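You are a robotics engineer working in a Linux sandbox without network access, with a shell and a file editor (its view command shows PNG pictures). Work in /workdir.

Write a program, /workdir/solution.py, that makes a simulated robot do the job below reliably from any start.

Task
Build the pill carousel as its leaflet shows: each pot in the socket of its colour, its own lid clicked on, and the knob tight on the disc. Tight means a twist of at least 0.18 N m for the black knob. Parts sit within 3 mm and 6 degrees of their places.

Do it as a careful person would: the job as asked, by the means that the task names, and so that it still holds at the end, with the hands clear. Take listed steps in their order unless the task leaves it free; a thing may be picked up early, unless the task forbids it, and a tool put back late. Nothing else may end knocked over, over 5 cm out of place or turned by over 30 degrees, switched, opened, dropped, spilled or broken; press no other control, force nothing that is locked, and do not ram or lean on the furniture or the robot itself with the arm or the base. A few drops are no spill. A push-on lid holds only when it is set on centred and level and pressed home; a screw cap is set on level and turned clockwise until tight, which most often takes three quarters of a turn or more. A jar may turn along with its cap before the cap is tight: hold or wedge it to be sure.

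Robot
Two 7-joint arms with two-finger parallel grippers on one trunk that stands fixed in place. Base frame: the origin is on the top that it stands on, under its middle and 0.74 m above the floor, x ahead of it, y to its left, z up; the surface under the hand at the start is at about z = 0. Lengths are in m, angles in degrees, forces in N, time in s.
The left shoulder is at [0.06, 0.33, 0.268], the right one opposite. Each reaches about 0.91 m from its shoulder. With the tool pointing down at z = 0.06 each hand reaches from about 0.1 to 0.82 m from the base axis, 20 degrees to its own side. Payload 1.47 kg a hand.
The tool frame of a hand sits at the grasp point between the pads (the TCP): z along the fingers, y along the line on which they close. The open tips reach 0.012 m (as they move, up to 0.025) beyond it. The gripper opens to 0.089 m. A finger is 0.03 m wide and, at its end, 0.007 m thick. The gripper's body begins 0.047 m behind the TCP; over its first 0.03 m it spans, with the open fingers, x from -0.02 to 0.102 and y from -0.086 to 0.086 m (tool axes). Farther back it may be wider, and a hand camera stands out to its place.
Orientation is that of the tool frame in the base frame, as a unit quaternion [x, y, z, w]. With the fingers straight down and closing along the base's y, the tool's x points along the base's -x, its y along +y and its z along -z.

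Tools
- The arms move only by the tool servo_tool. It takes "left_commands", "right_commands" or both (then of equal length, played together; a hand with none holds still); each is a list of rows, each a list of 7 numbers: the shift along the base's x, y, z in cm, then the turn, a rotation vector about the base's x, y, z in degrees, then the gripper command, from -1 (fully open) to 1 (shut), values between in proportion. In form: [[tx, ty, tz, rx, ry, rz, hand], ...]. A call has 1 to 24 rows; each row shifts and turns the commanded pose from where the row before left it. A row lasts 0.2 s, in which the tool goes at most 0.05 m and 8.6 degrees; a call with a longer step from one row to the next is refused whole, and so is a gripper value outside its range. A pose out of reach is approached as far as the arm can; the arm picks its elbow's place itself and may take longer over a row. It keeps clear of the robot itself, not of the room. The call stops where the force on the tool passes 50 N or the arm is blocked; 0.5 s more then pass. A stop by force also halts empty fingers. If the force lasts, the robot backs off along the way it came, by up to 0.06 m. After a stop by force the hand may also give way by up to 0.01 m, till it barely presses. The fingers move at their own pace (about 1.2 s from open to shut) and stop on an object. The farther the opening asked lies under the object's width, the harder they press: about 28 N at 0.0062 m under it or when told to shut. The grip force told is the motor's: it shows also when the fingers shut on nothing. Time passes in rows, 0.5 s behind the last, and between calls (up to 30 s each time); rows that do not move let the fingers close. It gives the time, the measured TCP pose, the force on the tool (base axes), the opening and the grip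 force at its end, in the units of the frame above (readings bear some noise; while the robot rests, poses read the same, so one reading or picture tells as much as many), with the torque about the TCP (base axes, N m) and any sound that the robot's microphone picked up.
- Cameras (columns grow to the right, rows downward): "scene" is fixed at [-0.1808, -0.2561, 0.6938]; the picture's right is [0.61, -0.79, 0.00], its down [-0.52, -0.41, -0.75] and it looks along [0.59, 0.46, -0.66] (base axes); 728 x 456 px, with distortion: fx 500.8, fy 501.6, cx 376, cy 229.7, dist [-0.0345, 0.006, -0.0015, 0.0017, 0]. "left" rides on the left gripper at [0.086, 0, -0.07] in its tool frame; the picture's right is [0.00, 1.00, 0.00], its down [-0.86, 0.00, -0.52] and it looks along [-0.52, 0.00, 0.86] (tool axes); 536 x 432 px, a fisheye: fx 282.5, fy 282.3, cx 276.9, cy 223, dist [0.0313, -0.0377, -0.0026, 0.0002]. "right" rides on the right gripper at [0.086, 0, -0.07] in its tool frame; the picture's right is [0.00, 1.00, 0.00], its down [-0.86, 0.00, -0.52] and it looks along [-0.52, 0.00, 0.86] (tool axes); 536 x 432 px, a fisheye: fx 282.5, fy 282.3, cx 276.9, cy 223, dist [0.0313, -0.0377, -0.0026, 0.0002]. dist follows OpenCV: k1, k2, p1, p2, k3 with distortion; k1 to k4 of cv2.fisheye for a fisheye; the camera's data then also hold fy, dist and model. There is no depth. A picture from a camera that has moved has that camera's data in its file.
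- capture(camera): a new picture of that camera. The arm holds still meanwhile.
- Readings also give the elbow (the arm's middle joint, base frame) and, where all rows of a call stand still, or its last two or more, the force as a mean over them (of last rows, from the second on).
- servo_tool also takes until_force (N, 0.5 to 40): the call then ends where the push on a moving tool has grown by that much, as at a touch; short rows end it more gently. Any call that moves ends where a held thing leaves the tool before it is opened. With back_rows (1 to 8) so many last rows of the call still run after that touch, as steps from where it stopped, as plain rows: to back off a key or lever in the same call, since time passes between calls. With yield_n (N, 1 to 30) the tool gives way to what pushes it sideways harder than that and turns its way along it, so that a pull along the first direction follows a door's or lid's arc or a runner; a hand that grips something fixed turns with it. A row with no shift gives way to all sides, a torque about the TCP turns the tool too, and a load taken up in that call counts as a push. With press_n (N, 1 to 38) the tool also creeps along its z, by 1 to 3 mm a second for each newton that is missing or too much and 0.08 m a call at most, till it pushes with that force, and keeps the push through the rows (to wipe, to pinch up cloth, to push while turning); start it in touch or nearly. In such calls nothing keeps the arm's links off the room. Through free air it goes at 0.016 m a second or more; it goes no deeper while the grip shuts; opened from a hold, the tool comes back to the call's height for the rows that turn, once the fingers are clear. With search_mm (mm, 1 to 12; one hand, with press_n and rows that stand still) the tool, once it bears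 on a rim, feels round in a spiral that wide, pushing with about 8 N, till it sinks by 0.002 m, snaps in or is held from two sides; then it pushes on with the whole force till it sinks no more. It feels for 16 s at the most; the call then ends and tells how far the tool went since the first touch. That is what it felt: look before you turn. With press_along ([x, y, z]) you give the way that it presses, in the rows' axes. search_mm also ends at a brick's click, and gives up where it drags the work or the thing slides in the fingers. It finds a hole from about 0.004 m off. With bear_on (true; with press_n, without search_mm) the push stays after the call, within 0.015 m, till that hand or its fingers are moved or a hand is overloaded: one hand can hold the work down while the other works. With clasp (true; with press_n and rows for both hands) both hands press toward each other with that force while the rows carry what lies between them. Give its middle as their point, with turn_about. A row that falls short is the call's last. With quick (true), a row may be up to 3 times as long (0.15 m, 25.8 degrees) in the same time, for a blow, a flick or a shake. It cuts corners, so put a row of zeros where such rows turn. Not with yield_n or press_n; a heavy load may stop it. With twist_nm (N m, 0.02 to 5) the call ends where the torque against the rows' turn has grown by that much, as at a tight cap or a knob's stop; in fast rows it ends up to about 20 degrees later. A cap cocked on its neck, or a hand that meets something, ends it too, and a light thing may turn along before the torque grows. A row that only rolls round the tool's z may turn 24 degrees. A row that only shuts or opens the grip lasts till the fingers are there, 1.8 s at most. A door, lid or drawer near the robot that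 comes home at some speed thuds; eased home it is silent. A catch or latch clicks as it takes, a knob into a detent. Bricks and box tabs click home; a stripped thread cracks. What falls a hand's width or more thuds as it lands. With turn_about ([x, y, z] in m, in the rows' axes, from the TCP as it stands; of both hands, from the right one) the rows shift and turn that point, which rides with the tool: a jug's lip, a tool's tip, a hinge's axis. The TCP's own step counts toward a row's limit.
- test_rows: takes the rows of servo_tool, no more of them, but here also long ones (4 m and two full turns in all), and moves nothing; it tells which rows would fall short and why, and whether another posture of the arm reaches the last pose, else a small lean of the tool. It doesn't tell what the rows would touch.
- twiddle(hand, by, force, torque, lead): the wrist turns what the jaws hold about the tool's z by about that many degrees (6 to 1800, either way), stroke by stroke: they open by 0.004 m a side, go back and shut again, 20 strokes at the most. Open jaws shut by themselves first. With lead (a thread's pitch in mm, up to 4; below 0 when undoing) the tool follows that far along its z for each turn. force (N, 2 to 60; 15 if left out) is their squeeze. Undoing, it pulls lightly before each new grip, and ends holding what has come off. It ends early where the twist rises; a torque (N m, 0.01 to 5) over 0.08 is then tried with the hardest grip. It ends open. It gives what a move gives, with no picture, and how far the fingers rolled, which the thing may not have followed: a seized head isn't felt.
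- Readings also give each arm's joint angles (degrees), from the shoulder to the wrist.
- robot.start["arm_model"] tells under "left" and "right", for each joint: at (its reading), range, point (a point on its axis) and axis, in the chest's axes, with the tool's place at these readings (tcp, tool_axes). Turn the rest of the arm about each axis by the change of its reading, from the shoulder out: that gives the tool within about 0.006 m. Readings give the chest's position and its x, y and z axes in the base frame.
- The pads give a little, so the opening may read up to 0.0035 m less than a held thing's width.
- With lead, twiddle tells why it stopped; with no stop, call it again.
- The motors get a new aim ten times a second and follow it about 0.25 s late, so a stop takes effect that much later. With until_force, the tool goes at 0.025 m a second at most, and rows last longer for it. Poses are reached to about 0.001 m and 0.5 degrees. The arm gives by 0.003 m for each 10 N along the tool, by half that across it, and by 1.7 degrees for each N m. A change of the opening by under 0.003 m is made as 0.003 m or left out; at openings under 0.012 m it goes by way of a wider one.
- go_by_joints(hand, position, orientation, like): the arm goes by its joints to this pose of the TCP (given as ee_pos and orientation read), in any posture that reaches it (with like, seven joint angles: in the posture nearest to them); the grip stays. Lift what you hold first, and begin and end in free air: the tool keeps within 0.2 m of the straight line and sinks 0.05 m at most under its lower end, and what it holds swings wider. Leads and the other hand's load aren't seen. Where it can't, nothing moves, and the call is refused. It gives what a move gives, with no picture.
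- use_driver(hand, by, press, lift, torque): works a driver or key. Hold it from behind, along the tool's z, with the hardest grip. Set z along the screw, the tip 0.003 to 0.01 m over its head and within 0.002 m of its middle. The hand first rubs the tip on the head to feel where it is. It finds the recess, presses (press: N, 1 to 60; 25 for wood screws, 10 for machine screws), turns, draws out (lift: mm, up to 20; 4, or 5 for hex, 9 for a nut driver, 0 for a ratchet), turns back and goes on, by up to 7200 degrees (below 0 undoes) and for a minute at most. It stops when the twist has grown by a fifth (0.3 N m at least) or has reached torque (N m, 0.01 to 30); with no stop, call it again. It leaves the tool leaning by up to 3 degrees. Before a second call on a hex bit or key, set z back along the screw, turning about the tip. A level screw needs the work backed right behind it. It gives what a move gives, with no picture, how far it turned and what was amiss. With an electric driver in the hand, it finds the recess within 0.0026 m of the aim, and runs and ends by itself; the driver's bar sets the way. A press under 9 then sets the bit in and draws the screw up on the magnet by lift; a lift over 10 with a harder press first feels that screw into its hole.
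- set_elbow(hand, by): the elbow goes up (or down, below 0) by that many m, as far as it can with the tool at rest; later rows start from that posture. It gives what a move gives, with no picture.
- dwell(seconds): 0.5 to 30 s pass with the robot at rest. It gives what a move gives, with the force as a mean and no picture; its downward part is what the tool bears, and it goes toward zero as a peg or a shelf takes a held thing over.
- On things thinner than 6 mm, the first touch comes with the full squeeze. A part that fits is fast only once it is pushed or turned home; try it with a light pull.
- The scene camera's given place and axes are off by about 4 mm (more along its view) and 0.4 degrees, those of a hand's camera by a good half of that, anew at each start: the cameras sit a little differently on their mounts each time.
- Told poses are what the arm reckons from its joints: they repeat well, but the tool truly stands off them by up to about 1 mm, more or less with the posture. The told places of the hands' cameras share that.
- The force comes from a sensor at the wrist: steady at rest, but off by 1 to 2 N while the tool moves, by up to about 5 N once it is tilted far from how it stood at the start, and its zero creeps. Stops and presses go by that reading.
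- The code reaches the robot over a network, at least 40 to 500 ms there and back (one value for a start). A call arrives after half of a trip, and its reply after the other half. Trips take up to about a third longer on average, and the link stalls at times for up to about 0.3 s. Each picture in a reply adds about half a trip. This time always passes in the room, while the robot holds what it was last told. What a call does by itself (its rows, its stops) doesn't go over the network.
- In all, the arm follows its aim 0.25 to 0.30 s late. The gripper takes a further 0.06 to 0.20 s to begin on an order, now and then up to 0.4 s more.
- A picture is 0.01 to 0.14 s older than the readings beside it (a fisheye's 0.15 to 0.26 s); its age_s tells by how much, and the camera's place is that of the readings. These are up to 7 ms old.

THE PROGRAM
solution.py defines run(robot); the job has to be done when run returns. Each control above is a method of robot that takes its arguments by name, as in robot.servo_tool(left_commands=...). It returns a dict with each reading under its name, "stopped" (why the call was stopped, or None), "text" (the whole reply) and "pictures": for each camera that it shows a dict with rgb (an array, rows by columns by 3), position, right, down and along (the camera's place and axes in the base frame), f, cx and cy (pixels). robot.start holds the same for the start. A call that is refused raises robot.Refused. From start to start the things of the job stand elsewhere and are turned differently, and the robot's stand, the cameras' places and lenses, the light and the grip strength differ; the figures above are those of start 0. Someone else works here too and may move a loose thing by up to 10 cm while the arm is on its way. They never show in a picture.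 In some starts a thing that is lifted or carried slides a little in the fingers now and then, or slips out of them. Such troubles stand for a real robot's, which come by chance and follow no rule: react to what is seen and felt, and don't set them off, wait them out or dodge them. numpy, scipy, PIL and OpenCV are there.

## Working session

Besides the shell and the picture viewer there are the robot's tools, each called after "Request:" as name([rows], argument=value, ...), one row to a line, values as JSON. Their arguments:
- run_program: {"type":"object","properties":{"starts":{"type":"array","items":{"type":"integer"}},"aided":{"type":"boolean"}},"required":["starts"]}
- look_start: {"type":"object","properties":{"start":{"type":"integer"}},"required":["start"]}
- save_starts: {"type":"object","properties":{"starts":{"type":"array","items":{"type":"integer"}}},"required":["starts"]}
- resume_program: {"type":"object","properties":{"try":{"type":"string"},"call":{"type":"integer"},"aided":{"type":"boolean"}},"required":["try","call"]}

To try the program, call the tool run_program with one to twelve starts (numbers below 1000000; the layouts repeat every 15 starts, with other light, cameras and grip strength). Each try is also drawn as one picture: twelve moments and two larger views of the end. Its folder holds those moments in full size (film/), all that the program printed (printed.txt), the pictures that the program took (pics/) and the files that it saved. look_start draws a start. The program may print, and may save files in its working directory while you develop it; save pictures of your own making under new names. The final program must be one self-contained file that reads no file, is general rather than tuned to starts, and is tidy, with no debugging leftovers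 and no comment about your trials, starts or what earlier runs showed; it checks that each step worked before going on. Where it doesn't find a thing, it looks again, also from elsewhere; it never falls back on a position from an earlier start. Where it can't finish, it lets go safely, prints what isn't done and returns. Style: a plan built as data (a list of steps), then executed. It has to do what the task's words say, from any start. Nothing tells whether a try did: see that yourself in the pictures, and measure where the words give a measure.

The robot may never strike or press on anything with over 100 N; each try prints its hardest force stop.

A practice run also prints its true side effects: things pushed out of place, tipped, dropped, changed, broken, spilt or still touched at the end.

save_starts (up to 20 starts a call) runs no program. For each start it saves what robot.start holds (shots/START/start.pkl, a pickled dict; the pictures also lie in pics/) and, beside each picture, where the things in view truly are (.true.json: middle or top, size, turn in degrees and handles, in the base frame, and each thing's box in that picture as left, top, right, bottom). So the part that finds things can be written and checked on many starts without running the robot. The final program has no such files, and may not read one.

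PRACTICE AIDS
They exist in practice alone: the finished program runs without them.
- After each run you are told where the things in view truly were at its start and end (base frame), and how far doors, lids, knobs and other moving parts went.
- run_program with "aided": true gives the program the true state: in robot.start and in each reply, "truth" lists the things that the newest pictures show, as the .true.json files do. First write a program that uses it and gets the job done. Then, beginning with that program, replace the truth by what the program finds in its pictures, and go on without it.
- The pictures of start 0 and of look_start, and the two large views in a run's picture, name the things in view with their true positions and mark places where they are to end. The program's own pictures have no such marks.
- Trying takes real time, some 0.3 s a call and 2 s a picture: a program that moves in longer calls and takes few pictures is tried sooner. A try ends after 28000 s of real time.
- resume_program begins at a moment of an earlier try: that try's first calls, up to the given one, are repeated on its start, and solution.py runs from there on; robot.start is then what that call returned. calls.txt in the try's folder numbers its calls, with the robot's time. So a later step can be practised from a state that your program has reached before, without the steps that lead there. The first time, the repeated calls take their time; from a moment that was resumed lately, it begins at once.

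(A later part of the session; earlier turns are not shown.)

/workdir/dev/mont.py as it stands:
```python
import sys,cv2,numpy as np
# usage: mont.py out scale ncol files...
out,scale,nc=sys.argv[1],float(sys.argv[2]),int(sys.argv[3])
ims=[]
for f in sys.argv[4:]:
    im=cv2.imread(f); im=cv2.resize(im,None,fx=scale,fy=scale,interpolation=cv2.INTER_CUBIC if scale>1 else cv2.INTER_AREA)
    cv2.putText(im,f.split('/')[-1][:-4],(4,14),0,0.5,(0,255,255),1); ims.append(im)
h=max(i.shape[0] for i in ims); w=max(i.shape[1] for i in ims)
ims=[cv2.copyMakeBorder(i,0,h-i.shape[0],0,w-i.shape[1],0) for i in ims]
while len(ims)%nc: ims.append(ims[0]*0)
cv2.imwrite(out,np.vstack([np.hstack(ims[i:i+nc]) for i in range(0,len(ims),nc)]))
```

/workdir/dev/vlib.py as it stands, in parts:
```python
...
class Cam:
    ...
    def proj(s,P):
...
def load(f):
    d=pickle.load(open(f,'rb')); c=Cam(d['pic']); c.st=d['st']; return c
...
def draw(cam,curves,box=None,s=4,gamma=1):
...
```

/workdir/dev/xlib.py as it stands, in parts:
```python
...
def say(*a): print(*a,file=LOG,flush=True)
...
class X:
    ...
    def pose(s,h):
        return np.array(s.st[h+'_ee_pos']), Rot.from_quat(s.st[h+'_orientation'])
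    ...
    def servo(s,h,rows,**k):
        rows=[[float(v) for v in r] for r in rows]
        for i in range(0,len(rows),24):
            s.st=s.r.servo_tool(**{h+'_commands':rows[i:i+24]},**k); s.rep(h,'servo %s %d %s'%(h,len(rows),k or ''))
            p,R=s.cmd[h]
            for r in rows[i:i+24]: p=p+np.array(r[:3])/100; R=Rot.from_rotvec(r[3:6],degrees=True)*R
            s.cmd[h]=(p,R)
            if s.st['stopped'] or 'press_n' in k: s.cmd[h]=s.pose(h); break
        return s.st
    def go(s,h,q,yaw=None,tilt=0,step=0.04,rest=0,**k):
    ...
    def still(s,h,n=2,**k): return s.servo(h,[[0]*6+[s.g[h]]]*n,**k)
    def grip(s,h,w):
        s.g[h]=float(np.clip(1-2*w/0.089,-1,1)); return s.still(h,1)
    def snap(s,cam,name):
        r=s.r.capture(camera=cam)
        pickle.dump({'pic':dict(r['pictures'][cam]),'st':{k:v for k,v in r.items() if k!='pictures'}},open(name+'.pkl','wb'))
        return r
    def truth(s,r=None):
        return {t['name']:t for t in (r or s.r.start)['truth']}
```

```bash
cd /workdir; cut -c1-330 $(ls -d runs/* | tail -1)/log.txt | grep -n 'gbj\|force\|press\|name\|^\[\|servo left [13] '
```

```text
1:gbj t 5.5 p [0.3597, 0.4002, 0.25] F [0.1, -0.2, 0.6] T [0.03, 0.02, 0.01] w 0.0889 0.1 
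2:[-8.9, -33.4, -3.5, 143.4, -2.1, 69.8, -91.3]
3:servo left 1  t 6.6 p [0.3597, 0.4003, 0.25] F [0.3, -0.1, 0.5] T [0.02, 0.05, 0.0] w 0.0889 0.0 
10:servo left 1  t 27.2 p [0.3508, 0.2387, 0.1306] F [-0.4, -0.2, 0.7] T [0.03, -0.06, 0.0] w 0.0 22.0 
13:servo left 20 {'until_force': 2} t 36.0 p [0.3268, 0.3411, 0.0485] F [-0.3, -0.3, 1.3] T [0.08, -0.01, -0.01] w 0.0 22.0 stopped in row 8 (left hand): the force on the tool changed by as much as was asked
14:servo left 3  t 37.5 p [0.3267, 0.3411, 0.0485] F [0.0, -0.3, 0.5] T [0.04, 0.01, 0.0] w 0.0 22.2 
16:servo left 1  t 39.8 p [0.3621, 0.3509, 0.1194] F [0.2, 0.0, 0.3] T [0.01, 0.02, -0.01] w 0.0 22.1 
18:servo left 20 {'until_force': 2} t 44.7 p [0.3617, 0.3508, 0.0368] F [0.1, 0.1, 0.3] T [-0.02, 0.01, 0.0] w 0.0 22.3 stopped in row 14 (left hand): the force on the tool changed by as much as was asked
19:servo left 3  t 46.2 p [0.3617, 0.3508, 0.0368] F [0.0, 0.0, 0.0] T [0.0, 0.0, 0.0] w 0.0 21.6 
20:servo left 3  t 47.6 p [0.3619, 0.3507, 0.1204] F [-0.2, 0.0, 0.5] T [0.0, -0.03, -0.01] w 0.0 22.0 
21:servo left 1  t 49.4 p [0.3618, 0.3513, 0.1197] F [-0.4, 0.0, 0.3] T [0.0, -0.06, -0.01] w 0.0601 0.1 
23:servo left 3  t 53.5 p [0.4196, 0.4511, 0.0797] F [0.1, 0.2, 0.3] T [-0.02, 0.03, 0.0] w 0.0601 0.0 
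25:servo left 3  t 58.7 p [0.4203, 0.4516, 0.0793] F [0.3, -0.5, 0.3] T [0.07, 0.05, 0.0] w 0.0601 0.1 
27:servo left 3  t 63.9 p [0.4195, 0.4512, 0.0793] F [-0.1, -0.4, 0.3] T [0.06, -0.02, 0.0] w 0.0601 0.0 
28:servo left 3  t 65.9 p [0.4199, 0.4512, 0.0403] F [-0.4, -0.2, 0.5] T [0.02, -0.06, 0.0] w 0.0601 0.0 
29:servo left 1  t 67.5 p [0.4199, 0.4512, 0.0406] F [-0.5, -0.2, 0.6] T [0.03, -0.06, 0.0] w 0.0351 28.0 
33:servo left 11 {'until_force': 4} t 77.8 p [0.3074, 0.1957, 0.0528] F [-0.6, 0.1, 1.3] T [0.01, -0.02, 0.0] w 0.0351 27.7 stopped in row 8 (left hand): the force on the tool changed by as much as was asked
34:servo left 3  t 80.1 p [0.3074, 0.1956, 0.0528] F [-0.2, 0.0, 0.4] T [0.01, 0.0, 0.0] w 0.0351 28.3 
35:servo left 1  t 82.0 p [0.3074, 0.1956, 0.0527] F [-0.1, 0.0, 0.4] T [0.01, -0.01, 0.0] w 0.0463 0.0 
36:servo left 3  t 83.4 p [0.3063, 0.1951, 0.0897] F [0.0, -0.4, 0.1] T [0.06, 0.01, 0.0] w 0.0463 0.0 
37:{'name': 'yellow pill pot', 'centre': [0.307, 0.196, 0.03], 'size': [0.036, 0.036, 0.036], 'yaw': -30.0, 'tilt': 0, 'foot_top_z': [0.012, 0.048]}
39:servo left 1  t 86.4 p [0.3057, 0.1958, 0.1296] F [-0.2, -0.4, -0.1] T [0.06, -0.03, 0.0] w 0.0603 0.0 
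44:servo left 3  t 98.7 p [0.3295, 0.1, 0.0228] F [-0.6, -0.3, 4.7] T [0.01, -0.03, 0.01] w 0.0619 0.4 stops so far: 1, the hardest at 52 N | stopped in row 3 (left hand): the force on the tool passed its limit at 52 N (the readings are from after the stop); the commanded pose is now the measured one
45:servo left 1  t 104.6 p [0.329, 0.1012, 0.0257] F [-6.3, 4.1, 18.6] T [0.2, 0.34, 0.01] w 0.0216 22.4 stops so far: 1, the hardest at 52 N
48:servo left 4  t 110.6 p [0.3051, 0.2545, 0.048] F [1.1, -1.0, 0.2] T [0.03, -0.01, 0.0] w 0.0 20.0 stops so far: 2, the hardest at 74 N | stopped in row 2 (left hand): the force on the tool passed its limit at 74 N (the readings are from after the stop); the commanded pose is now the measured one
49:servo left 30 {'until_force': 3} t 112.4 p [0.3055, 0.254, 0.048] F [0.6, -0.2, 1.0] T [0.02, 0.06, 0.0] w 0.0 19.4 stops so far: 2, the hardest at 74 N | stopped in row 2 (left hand): the force on the tool changed by as much as was asked
50:servo left 3  t 113.9 p [0.3051, 0.2544, 0.0477] F [0.1, -0.7, 0.6] T [0.08, -0.02, 0.0] w 0.0 19.9 stops so far: 2, the hardest at 74 N
51:servo left 4 {'press_n': 5} t 116.0 p [0.3052, 0.2543, 0.0477] F [-2.6, -0.6, 5.7] T [0.06, 0.04, 0.01] w 0.0 19.7 stops so far: 2, the hardest at 74 N
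52:servo left 4 {'press_n': 10} t 117.7 p [0.3052, 0.2543, 0.0477] F [-4.2, 0.4, 10.6] T [0.08, 0.04, 0.01] w 0.0 19.7 stops so far: 2, the hardest at 74 N
53:servo left 4 {'press_n': 15} t 119.6 p [0.3052, 0.2543, 0.0476] F [-5.8, 1.1, 14.2] T [0.07, 0.06, 0.01] w 0.0 19.3 stops so far: 2, the hardest at 74 N
54:servo left 4 {'press_n': 20} t 121.2 p [0.3052, 0.2542, 0.0476] F [-8.6, 1.9, 20.4] T [0.08, 0.07, 0.01] w 0.0 19.9 stops so far: 2, the hardest at 74 N
55:servo left 4 {'press_n': 25} t 122.8 p [0.3053, 0.2542, 0.0476] F [-10.3, 2.3, 24.0] T [0.11, 0.05, 0.01] w 0.0 20.0 stops so far: 2, the hardest at 74 N
56:servo left 4 {'press_n': 30} t 124.4 p [0.3053, 0.2542, 0.0476] F [-13.0, 3.1, 30.5] T [0.16, 0.09, 0.02] w 0.0 20.0 stops so far: 2, the hardest at 74 N
57:servo left 1  t 127.6 p [0.3083, 0.2537, 0.0491] F [4.7, -2.2, -0.2] T [0.07, -0.04, 0.02] w 0.0515 0.0 stops so far: 2, the hardest at 74 N
59:{'name': 'yellow pill pot', 'centre': [0.258, 0.272, 0.032], 'size': [0.036, 0.036, 0.036], 'yaw': -11.0, 'tilt': 8, 'foot_top_z': [0.012, 0.053]} {'name': 'yellow pot lid', 'centre': [0.336, 0.019, 0.006], 'size': [0.042, 0.042, 0.012], 'yaw': -107.0, 'tilt': 0, 'foot_top_z': [0.0, 0.012]}
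```

```bash
cd /workdir; cut -c1-400 runs/006_start13/log.txt | sed -n '38,47p'; python3 -c "
import pickle
for n in ['p7','l0','l1']:
    d=pickle.load(open('runs/006_start13/%s.pkl'%n,'rb'))['st']; print(n,d['left_joint angles'],d['left_elbow'],d['right_ee_pos'])
"; P=runs/006_start13; python3 dev/mont.py v/a.png 1 2 $(ls $P/film/*.png | sed -n '8,11p')
```

```text
servo left 2  t 85.2 p [0.3057, 0.1957, 0.1291] F [0.0, 0.0, -0.2] T [0.01, 0.01, 0.0] w 0.0463 0.0 
servo left 1  t 86.4 p [0.3057, 0.1958, 0.1296] F [-0.2, -0.4, -0.1] T [0.06, -0.03, 0.0] w 0.0603 0.0 
servo left 20  t 89.5 p [0.3219, 0.1053, 0.1298] F [0.2, -0.2, 0.1] T [0.04, 0.03, 0.0] w 0.0603 0.0 left hand out of reach, approached as far as the arm can: row 11 (row 11: the arm would meet the other arm; short by 0.007 m and 6.0 degrees)
servo left 4  t 91.2 p [0.3215, 0.1051, 0.0595] F [0.2, -0.2, 0.1] T [0.04, 0.03, 0.01] w 0.0603 0.0 
servo left 17  t 95.3 p [0.3215, 0.1051, 0.0984] F [-0.2, 0.0, 0.1] T [0.0, -0.01, 0.0] w 0.0603 0.0 left hand out of reach, approached as far as the arm can: row 10 (row 10: the arm would meet the other arm; short by 0.002 m and 4.0 degrees)
servo left 4  t 96.9 p [0.3238, 0.1043, 0.0311] F [1.9, -0.2, 6.6] T [-0.05, -0.14, 0.03] w 0.0616 2.3 
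servo left 3  t 98.7 p [0.3295, 0.1, 0.0228] F [-0.6, -0.3, 4.7] T [0.01, -0.03, 0.01] w 0.0619 0.4 stops so far: 1, the hardest at 52 N | stopped in row 3 (left hand): the force on the tool passed its limit at 52 N (the readings are from after the stop); the commanded pose is now the measured one
servo left 1  t 104.6 p [0.329, 0.1012, 0.0257] F [-6.3, 4.1, 18.6] T [0.2, 0.34, 0.01] w 0.0216 22.4 stops so far: 1, the hardest at 52 N
servo left 6  t 106.3 p [0.3316, 0.0799, 0.0493] F [0.3, -0.4, 0.1] T [0.06, 0.05, 0.01] w 0.0 19.8 left hand out of reach, approached as far as the arm can: row 2 (row 2: the arm would meet the other arm; short by 0.032 m and 5.0 degrees) | stops so far: 1, the hardest at 52 N
servo left 5  t 109.0 p [0.3036, 0.2535, 0.0521] F [3.9, -5.9, 4.1] T [0.0, 0.06, 0.04] w 0.0 19.7 stops so far: 1, the hardest at 52 NTraceback (most recent call last):
  File "<string>", line 4, in <module>
    d=pickle.load(open('runs/006_start13/%s.pkl'%n,'rb'))['st']; print(n,d['left_joint angles'],d['left_elbow'],d['right_ee_pos'])
                                                                         ~^^^^^^^^^^^^^^^^^^^^^
KeyError: 'left_joint angles'
```

View /workdir/v/a.png

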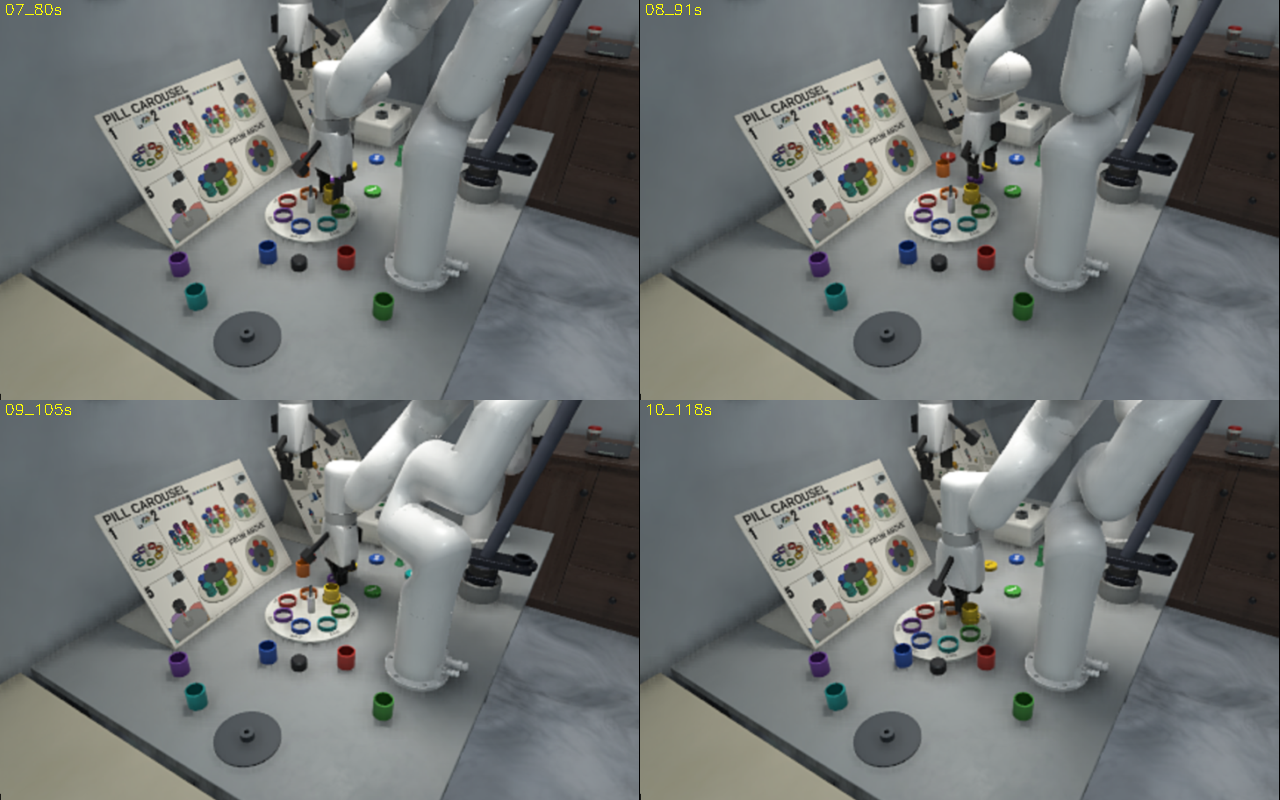

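```bash
cd /workdir; grep -n ' 8[3-7]\.' runs/006_start13/calls.txt; python3 - <<'EOF'
s=open('dev/xlib.py').read()
s=s.replace("if s.st['stopped'] or 'press_n' in k: s.cmd[h]=s.pose(h); break","if 'out of reach' in s.st['text']: raise RuntimeError('reach')\n            if s.st['stopped'] or 'press_n' in k: s.cmd[h]=s.pose(h); break")
open('dev/xlib.py','w').write(s)
EOF
cat dev/xlib.py - > solution.py <<'EOF'
def run(robot):
    x=X(robot); L='left'; b=np.array([0.328,0.258])
    COL='red orange yellow green teal blue purple'.split()
    sock=lambda c:b+0.066*np.array([f(np.radians(-96+90-COL.index(c)*360/7)) for f in (np.cos,np.sin)])
    x.go('right',[0.40,-0.33,0.35],40)
    q=sock('yellow')
    p=np.array([0.336,0.019]); x.grip(L,0.06)
    for i,(yaw,z) in enumerate([(90,0.06),(220,0.06)]):
        x.go(L,[*p,0.13],yaw); x.go(L,[*p,z],yaw,rest=2); x.snap(L,'l%d'%i)
    x.go(L,[*p,0.0265],220,step=0.01,rest=1); x.grip(L,0); x.snap(L,'l2'); x.go(L,[*p,0.13],220,rest=2); x.snap(L,'l3')
    x.go(L,[*q,0.13],250); x.go(L,[*q,0.085],250,rest=2); x.snap(L,'l4')
    x.go(L,[*q,0.05],step=0.002,until_force=3); x.still(L,3); x.snap(L,'l5')
    for f in (5,10,15,20,25,30): x.still(L,4,press_n=f)
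    x.snap(L,'l6'); x.grip(L,0.052); x.go(L,[*q,0.1],250,rest=2); t=x.truth(x.snap(L,'l7')); say(t['yellow pill pot'],t['yellow pot lid'])
    x.go(L,[*q,0.14],250); x.grip(L,0.045)
    p=np.array([0.266,0.613])
    for i,(yaw,z) in enumerate([(90,0.07),(200,0.07),(300,0.07)]):
        x.go(L,[*p,0.14],yaw); x.go(L,[*p,z],yaw,rest=2); x.snap(L,'d%d'%i)
    x.go(L,[*p,0.04],step=0.01); x.go(L,[*p,0.02],step=0.002,until_force=2); z=x.pose(L)[0][2]; x.go(L,[*p,z+0.002]); x.grip(L,0); x.snap(L,'d3')
    x.go(L,[*p,0.14],300,rest=2); x.snap(L,'d4'); x.go(L,[*b,0.14],270); x.go(L,[*b,0.12],270,rest=2); x.snap(L,'d5')
    x.go(L,[*b,0.07],step=0.002,until_force=3); x.still(L,3); t=x.truth(x.snap(L,'d6')); say(t.get('grey locking disc'))
EOF
```

```text
48:48 83.4 s servo_tool
49:49 83.8 s capture
50:50 85.2 s servo_tool
51:51 86.4 s servo_tool
```

Request:
resume_program(try="runs/006_start13", call=51, aided=true)

```text
start 13: the program ran to its end; ended at 184 s after 54 calls; force stops 0; side effects: pc disc is still touched; picture: runs/007_start13/film.png
truly, at the start (base frame, m): carousel base middle [0.328, 0.258, 0.041], turned -96.0 degrees; red pill pot middle [0.191, 0.377, 0.018], turned 132.0 degrees; orange pill pot middle [0.432, 0.102, 0.018], turned 91.0 degrees; yellow pill pot middle [0.42, 0.451, 0.018], turned -10.0 degrees; green pill pot middle [0.083, 0.467, 0.018], turned 146.0 degrees; teal pill pot middle [0.39, 0.587, 0.018], turned 109.0 degrees; blue pill pot middle [0.338, 0.428, 0.018], turned 87.0 degrees; purple pill pot middle [0.474, 0.533, 0.018], turned 149.0 degrees; grey locking disc middle [0.266, 0.613, 0.009], turned 128.0 degrees; red pot lid middle [0.458, 0.023, 0.006], turned -65.0 degrees; orange pot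 lid middle [0.132, 0.094, 0.006], turned 144.0 degrees; yellow pot lid middle [0.336, 0.019, 0.006], turned -107.0 degrees; green pot lid middle [0.235, 0.111, 0.006], turned -111.0 degrees; teal pot lid middle [0.167, -0.007, 0.006], turned -83.0 degrees; blue pot lid middle [0.282, -0.046, 0.006], turned 102.0 degrees; purple pot lid middle [0.343, 0.094, 0.006], turned -144.0 degrees
truly, at the end (base frame, m): carousel base middle [0.328, 0.258, 0.041], turned -96.0 degrees; red pill pot middle [0.191, 0.377, 0.018], turned 132.0 degrees; orange pill pot middle [0.432, 0.102, 0.018], turned 91.0 degrees; yellow pill pot middle [0.307, 0.196, 0.03], turned -30.0 degrees; green pill pot middle [0.083, 0.467, 0.018], turned 146.0 degrees; teal pill pot middle [0.39, 0.587, 0.018], turned 109.0 degrees; blue pill pot middle [0.338, 0.428, 0.018], turned 87.0 degrees; purple pill pot middle [0.474, 0.533, 0.018], turned 149.0 degrees; grey locking disc middle [0.328, 0.258, 0.061], turned 98.0 degrees; red pot lid middle [0.458, 0.023, 0.006], turned -65.0 degrees; orange pot lid middle [0.132, 0.094, 0.006], turned 144.0 degrees; yellow pot lid middle [0.307, 0.196, 0.046], turned -76.0 degrees; green pot lid middle [0.235, 0.111, 0.006], turned -111.0 degrees; teal pot lid middle [0.167, -0.007, 0.006], turned -83.0 degrees; blue pot lid middle [0.282, -0.046, 0.006], turned 102.0 degrees; purple pot lid middle [0.343, 0.094, 0.006], turned -144.0 degrees
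```

```bash
cd /workdir; cut -c1-330 $(ls -d runs/* | tail -1)/log.txt | grep -n 'gbj\|force\|press\|name\|^\[\|servo left [13] ' | sed 's/the force on the tool changed by as much as was asked/TOUCH/'
```

```text
3:servo left 1  t 97.2 p [0.3057, 0.1959, 0.1295] F [-0.2, 0.0, -0.2] T [0.0, -0.02, 0.0] w 0.0603 0.1 
9:servo left 1  t 114.7 p [0.3359, 0.0197, 0.0259] F [0.2, -0.6, 0.7] T [0.09, 0.04, 0.0] w 0.0421 27.4 
13:servo left 18 {'until_force': 3} t 124.6 p [0.307, 0.1961, 0.0662] F [0.1, -0.6, 1.2] T [0.09, 0.02, 0.0] w 0.0421 27.3 stopped in row 12 (left hand): TOUCH
14:servo left 3  t 126.0 p [0.307, 0.1961, 0.0662] F [0.3, -0.3, 0.8] T [0.05, 0.04, 0.0] w 0.0421 27.7 
15:servo left 4 {'press_n': 5} t 128.1 p [0.3073, 0.196, 0.0662] F [0.6, 0.0, 4.8] T [0.06, 0.01, 0.0] w 0.0421 26.9 
16:servo left 4 {'press_n': 10} t 129.8 p [0.3079, 0.1958, 0.0665] F [-1.6, 1.4, 10.1] T [0.09, 0.04, -0.01] w 0.0421 27.6 
17:servo left 4 {'press_n': 15} t 131.4 p [0.3079, 0.1958, 0.0664] F [-4.1, 2.4, 15.7] T [0.13, 0.06, -0.01] w 0.0421 27.4 
18:servo left 4 {'press_n': 20} t 133.0 p [0.308, 0.1958, 0.0663] F [-5.2, 3.3, 18.7] T [0.13, 0.14, -0.02] w 0.0421 27.9 
19:servo left 4 {'press_n': 25} t 134.7 p [0.308, 0.1958, 0.0627] F [-6.1, 3.8, 21.6] T [0.09, 0.16, -0.04] w 0.0421 27.9 
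20:servo left 4 {'press_n': 30} t 136.3 p [0.3077, 0.1953, 0.0537] F [-6.4, 3.1, 21.8] T [0.1, 0.12, -0.04] w 0.0416 26.5 
21:servo left 1  t 138.8 p [0.3076, 0.1955, 0.0539] F [0.0, -0.3, 0.4] T [0.05, 0.01, 0.0] w 0.0515 0.0 
23:{'name': 'yellow pill pot', 'centre': [0.307, 0.196, 0.03], 'size': [0.036, 0.036, 0.036], 'yaw': -30.0, 'tilt': 0, 'foot_top_z': [0.012, 0.048]} {'name': 'yellow pot lid', 'centre': [0.307, 0.196, 0.046], 'size': [0.042, 0.042, 0.012], 'yaw': -76.0, 'tilt': 0, 'foot_top_z': [0.04, 0.052]}
25:servo left 1  t 143.5 p [0.3057, 0.1965, 0.133] F [-0.3, 0.1, -0.3] T [-0.02, -0.04, 0.0] w 0.0445 0.0 
33:servo left 10 {'until_force': 2} t 165.1 p [0.2663, 0.6151, 0.0278] F [-0.1, -0.2, 0.8] T [0.07, 0.06, -0.01] w 0.0445 0.2 stopped in row 5 (left hand): TOUCH
34:servo left 1  t 166.2 p [0.2661, 0.612, 0.0295] F [-0.1, -0.4, 0.3] T [0.06, -0.01, 0.0] w 0.0445 0.1 
35:servo left 1  t 167.8 p [0.2661, 0.6121, 0.0297] F [0.1, -0.2, 0.0] T [0.04, 0.03, 0.0] w 0.0237 27.7 
38:servo left 3  t 176.6 p [0.3275, 0.2572, 0.1203] F [-0.3, -0.2, -0.1] T [0.03, -0.04, 0.01] w 0.0237 27.2 
39:servo left 25 {'until_force': 3} t 182.1 p [0.3282, 0.257, 0.0824] F [-0.5, -0.4, 0.2] T [0.04, -0.04, 0.01] w 0.0237 27.7 stopped in row 21 (left hand): TOUCH
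40:servo left 3  t 183.5 p [0.3283, 0.257, 0.0824] F [-0.2, -0.3, 0.2] T [0.05, 0.01, 0.0] w 0.0237 27.4 
41:{'name': 'grey locking disc', 'centre': [0.328, 0.258, 0.061], 'size': [0.112, 0.112, 0.017], 'yaw': 98.0, 'tilt': 0, 'foot_top_z': [0.052, 0.07]}
```

```bash
cd /workdir; ls runs runs/007_start13; cat > dev/pk2png.py <<'EOF'
import sys,pickle,cv2,numpy as np
# usage: pk2png.py out scale ncol x0,y0,x1,y1 files...
out,scale,nc=sys.argv[1],float(sys.argv[2]),int(sys.argv[3]); x0,y0,x1,y1=map(int,sys.argv[4].split(','))
ims=[]
for f in sys.argv[5:]:
    im=pickle.load(open(f,'rb'))['pic']['rgb'][:,:,::-1] if f.endswith('pkl') else cv2.imread(f)
    im=cv2.resize(im[y0:y1,x0:x1],None,fx=scale,fy=scale,interpolation=cv2.INTER_CUBIC)
    cv2.putText(im,f.split('/')[-1][:-4],(4,14),0,0.5,(0,255,255),1); ims.append(im)
while len(ims)%nc: ims.append(ims[0]*0)
cv2.imwrite(out,np.vstack([np.hstack(ims[i:i+nc]) for i in range(0,len(ims),nc)]))
EOF
A=runs/006_start13; B=runs/007_start13; python3 dev/pk2png.py v/a.png 1.6 3 140,150,420,400 $A/p4.pkl $A/p5.pkl $A/p7.pkl $B/l4.pkl $B/l5.pkl $B/l7.pkl $B/d4.pkl $B/d5.pkl $B/d6.pkl; grep -n . $B/calls.txt | sed -n '1,3p;62,82p' | cut -d: -f2 | tr '\n' ';'
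```

```text
runs:
002_start13
003_start13
004_start13
005_start13
006_start13
007_start13

runs/007_start13:
calls.txt
d0.pkl
d1.pkl
d2.pkl
d3.pkl
d4.pkl
d5.pkl
d6.pkl
film
film.png
l0.pkl
l1.pkl
l2.pkl
l3.pkl
l4.pkl
l5.pkl
l6.pkl
l7.pkl
log.txt
pics
printed.txt
solution.py
1 5.5 s go_by_joints;2 6.6 s servo_tool;3 8.8 s servo_tool;62 114.7 s servo_tool;63 115.0 s capture;64 117.0 s servo_tool;65 117.3 s capture;66 119.4 s servo_tool;67 121.0 s servo_tool;68 121.3 s capture;69 124.6 s servo_tool;70 126.0 s servo_tool;71 126.3 s capture;72 128.1 s servo_tool;73 129.8 s servo_tool;74 131.4 s servo_tool;75 133.0 s servo_tool;76 134.7 s servo_tool;77 136.3 s servo_tool;78 136.7 s capture;79 138.8 s servo_tool;80 140.4 s servo_tool;81 140.8 s capture;82 142.2 s servo_tool;
```

View /workdir/v/a.png

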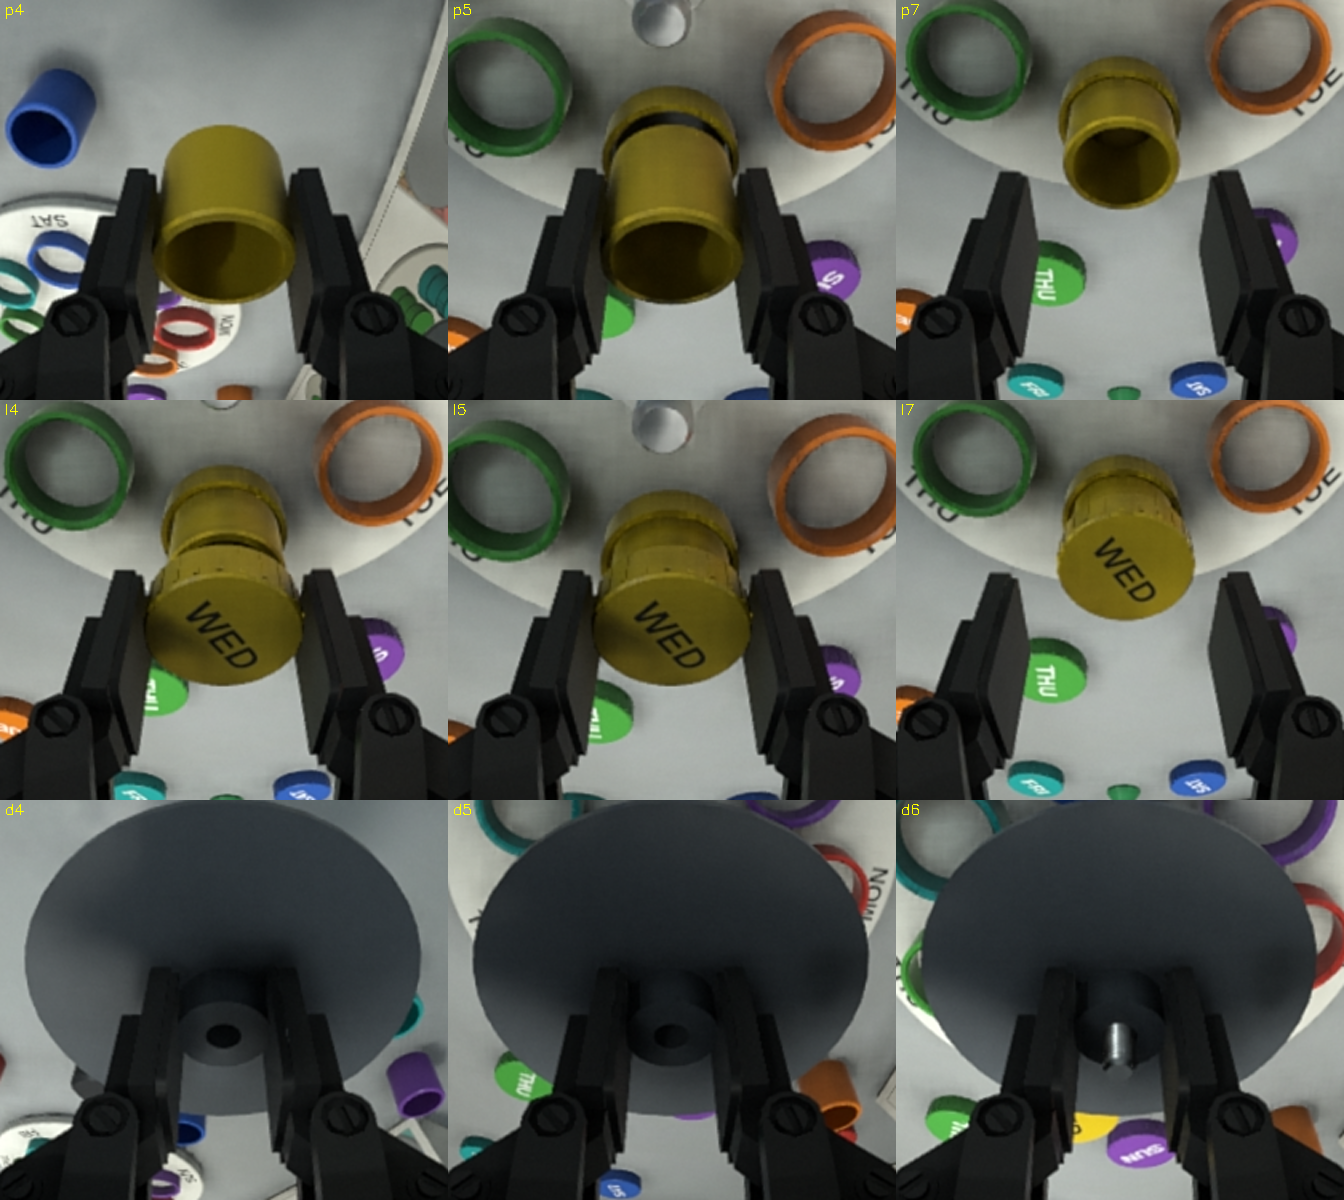

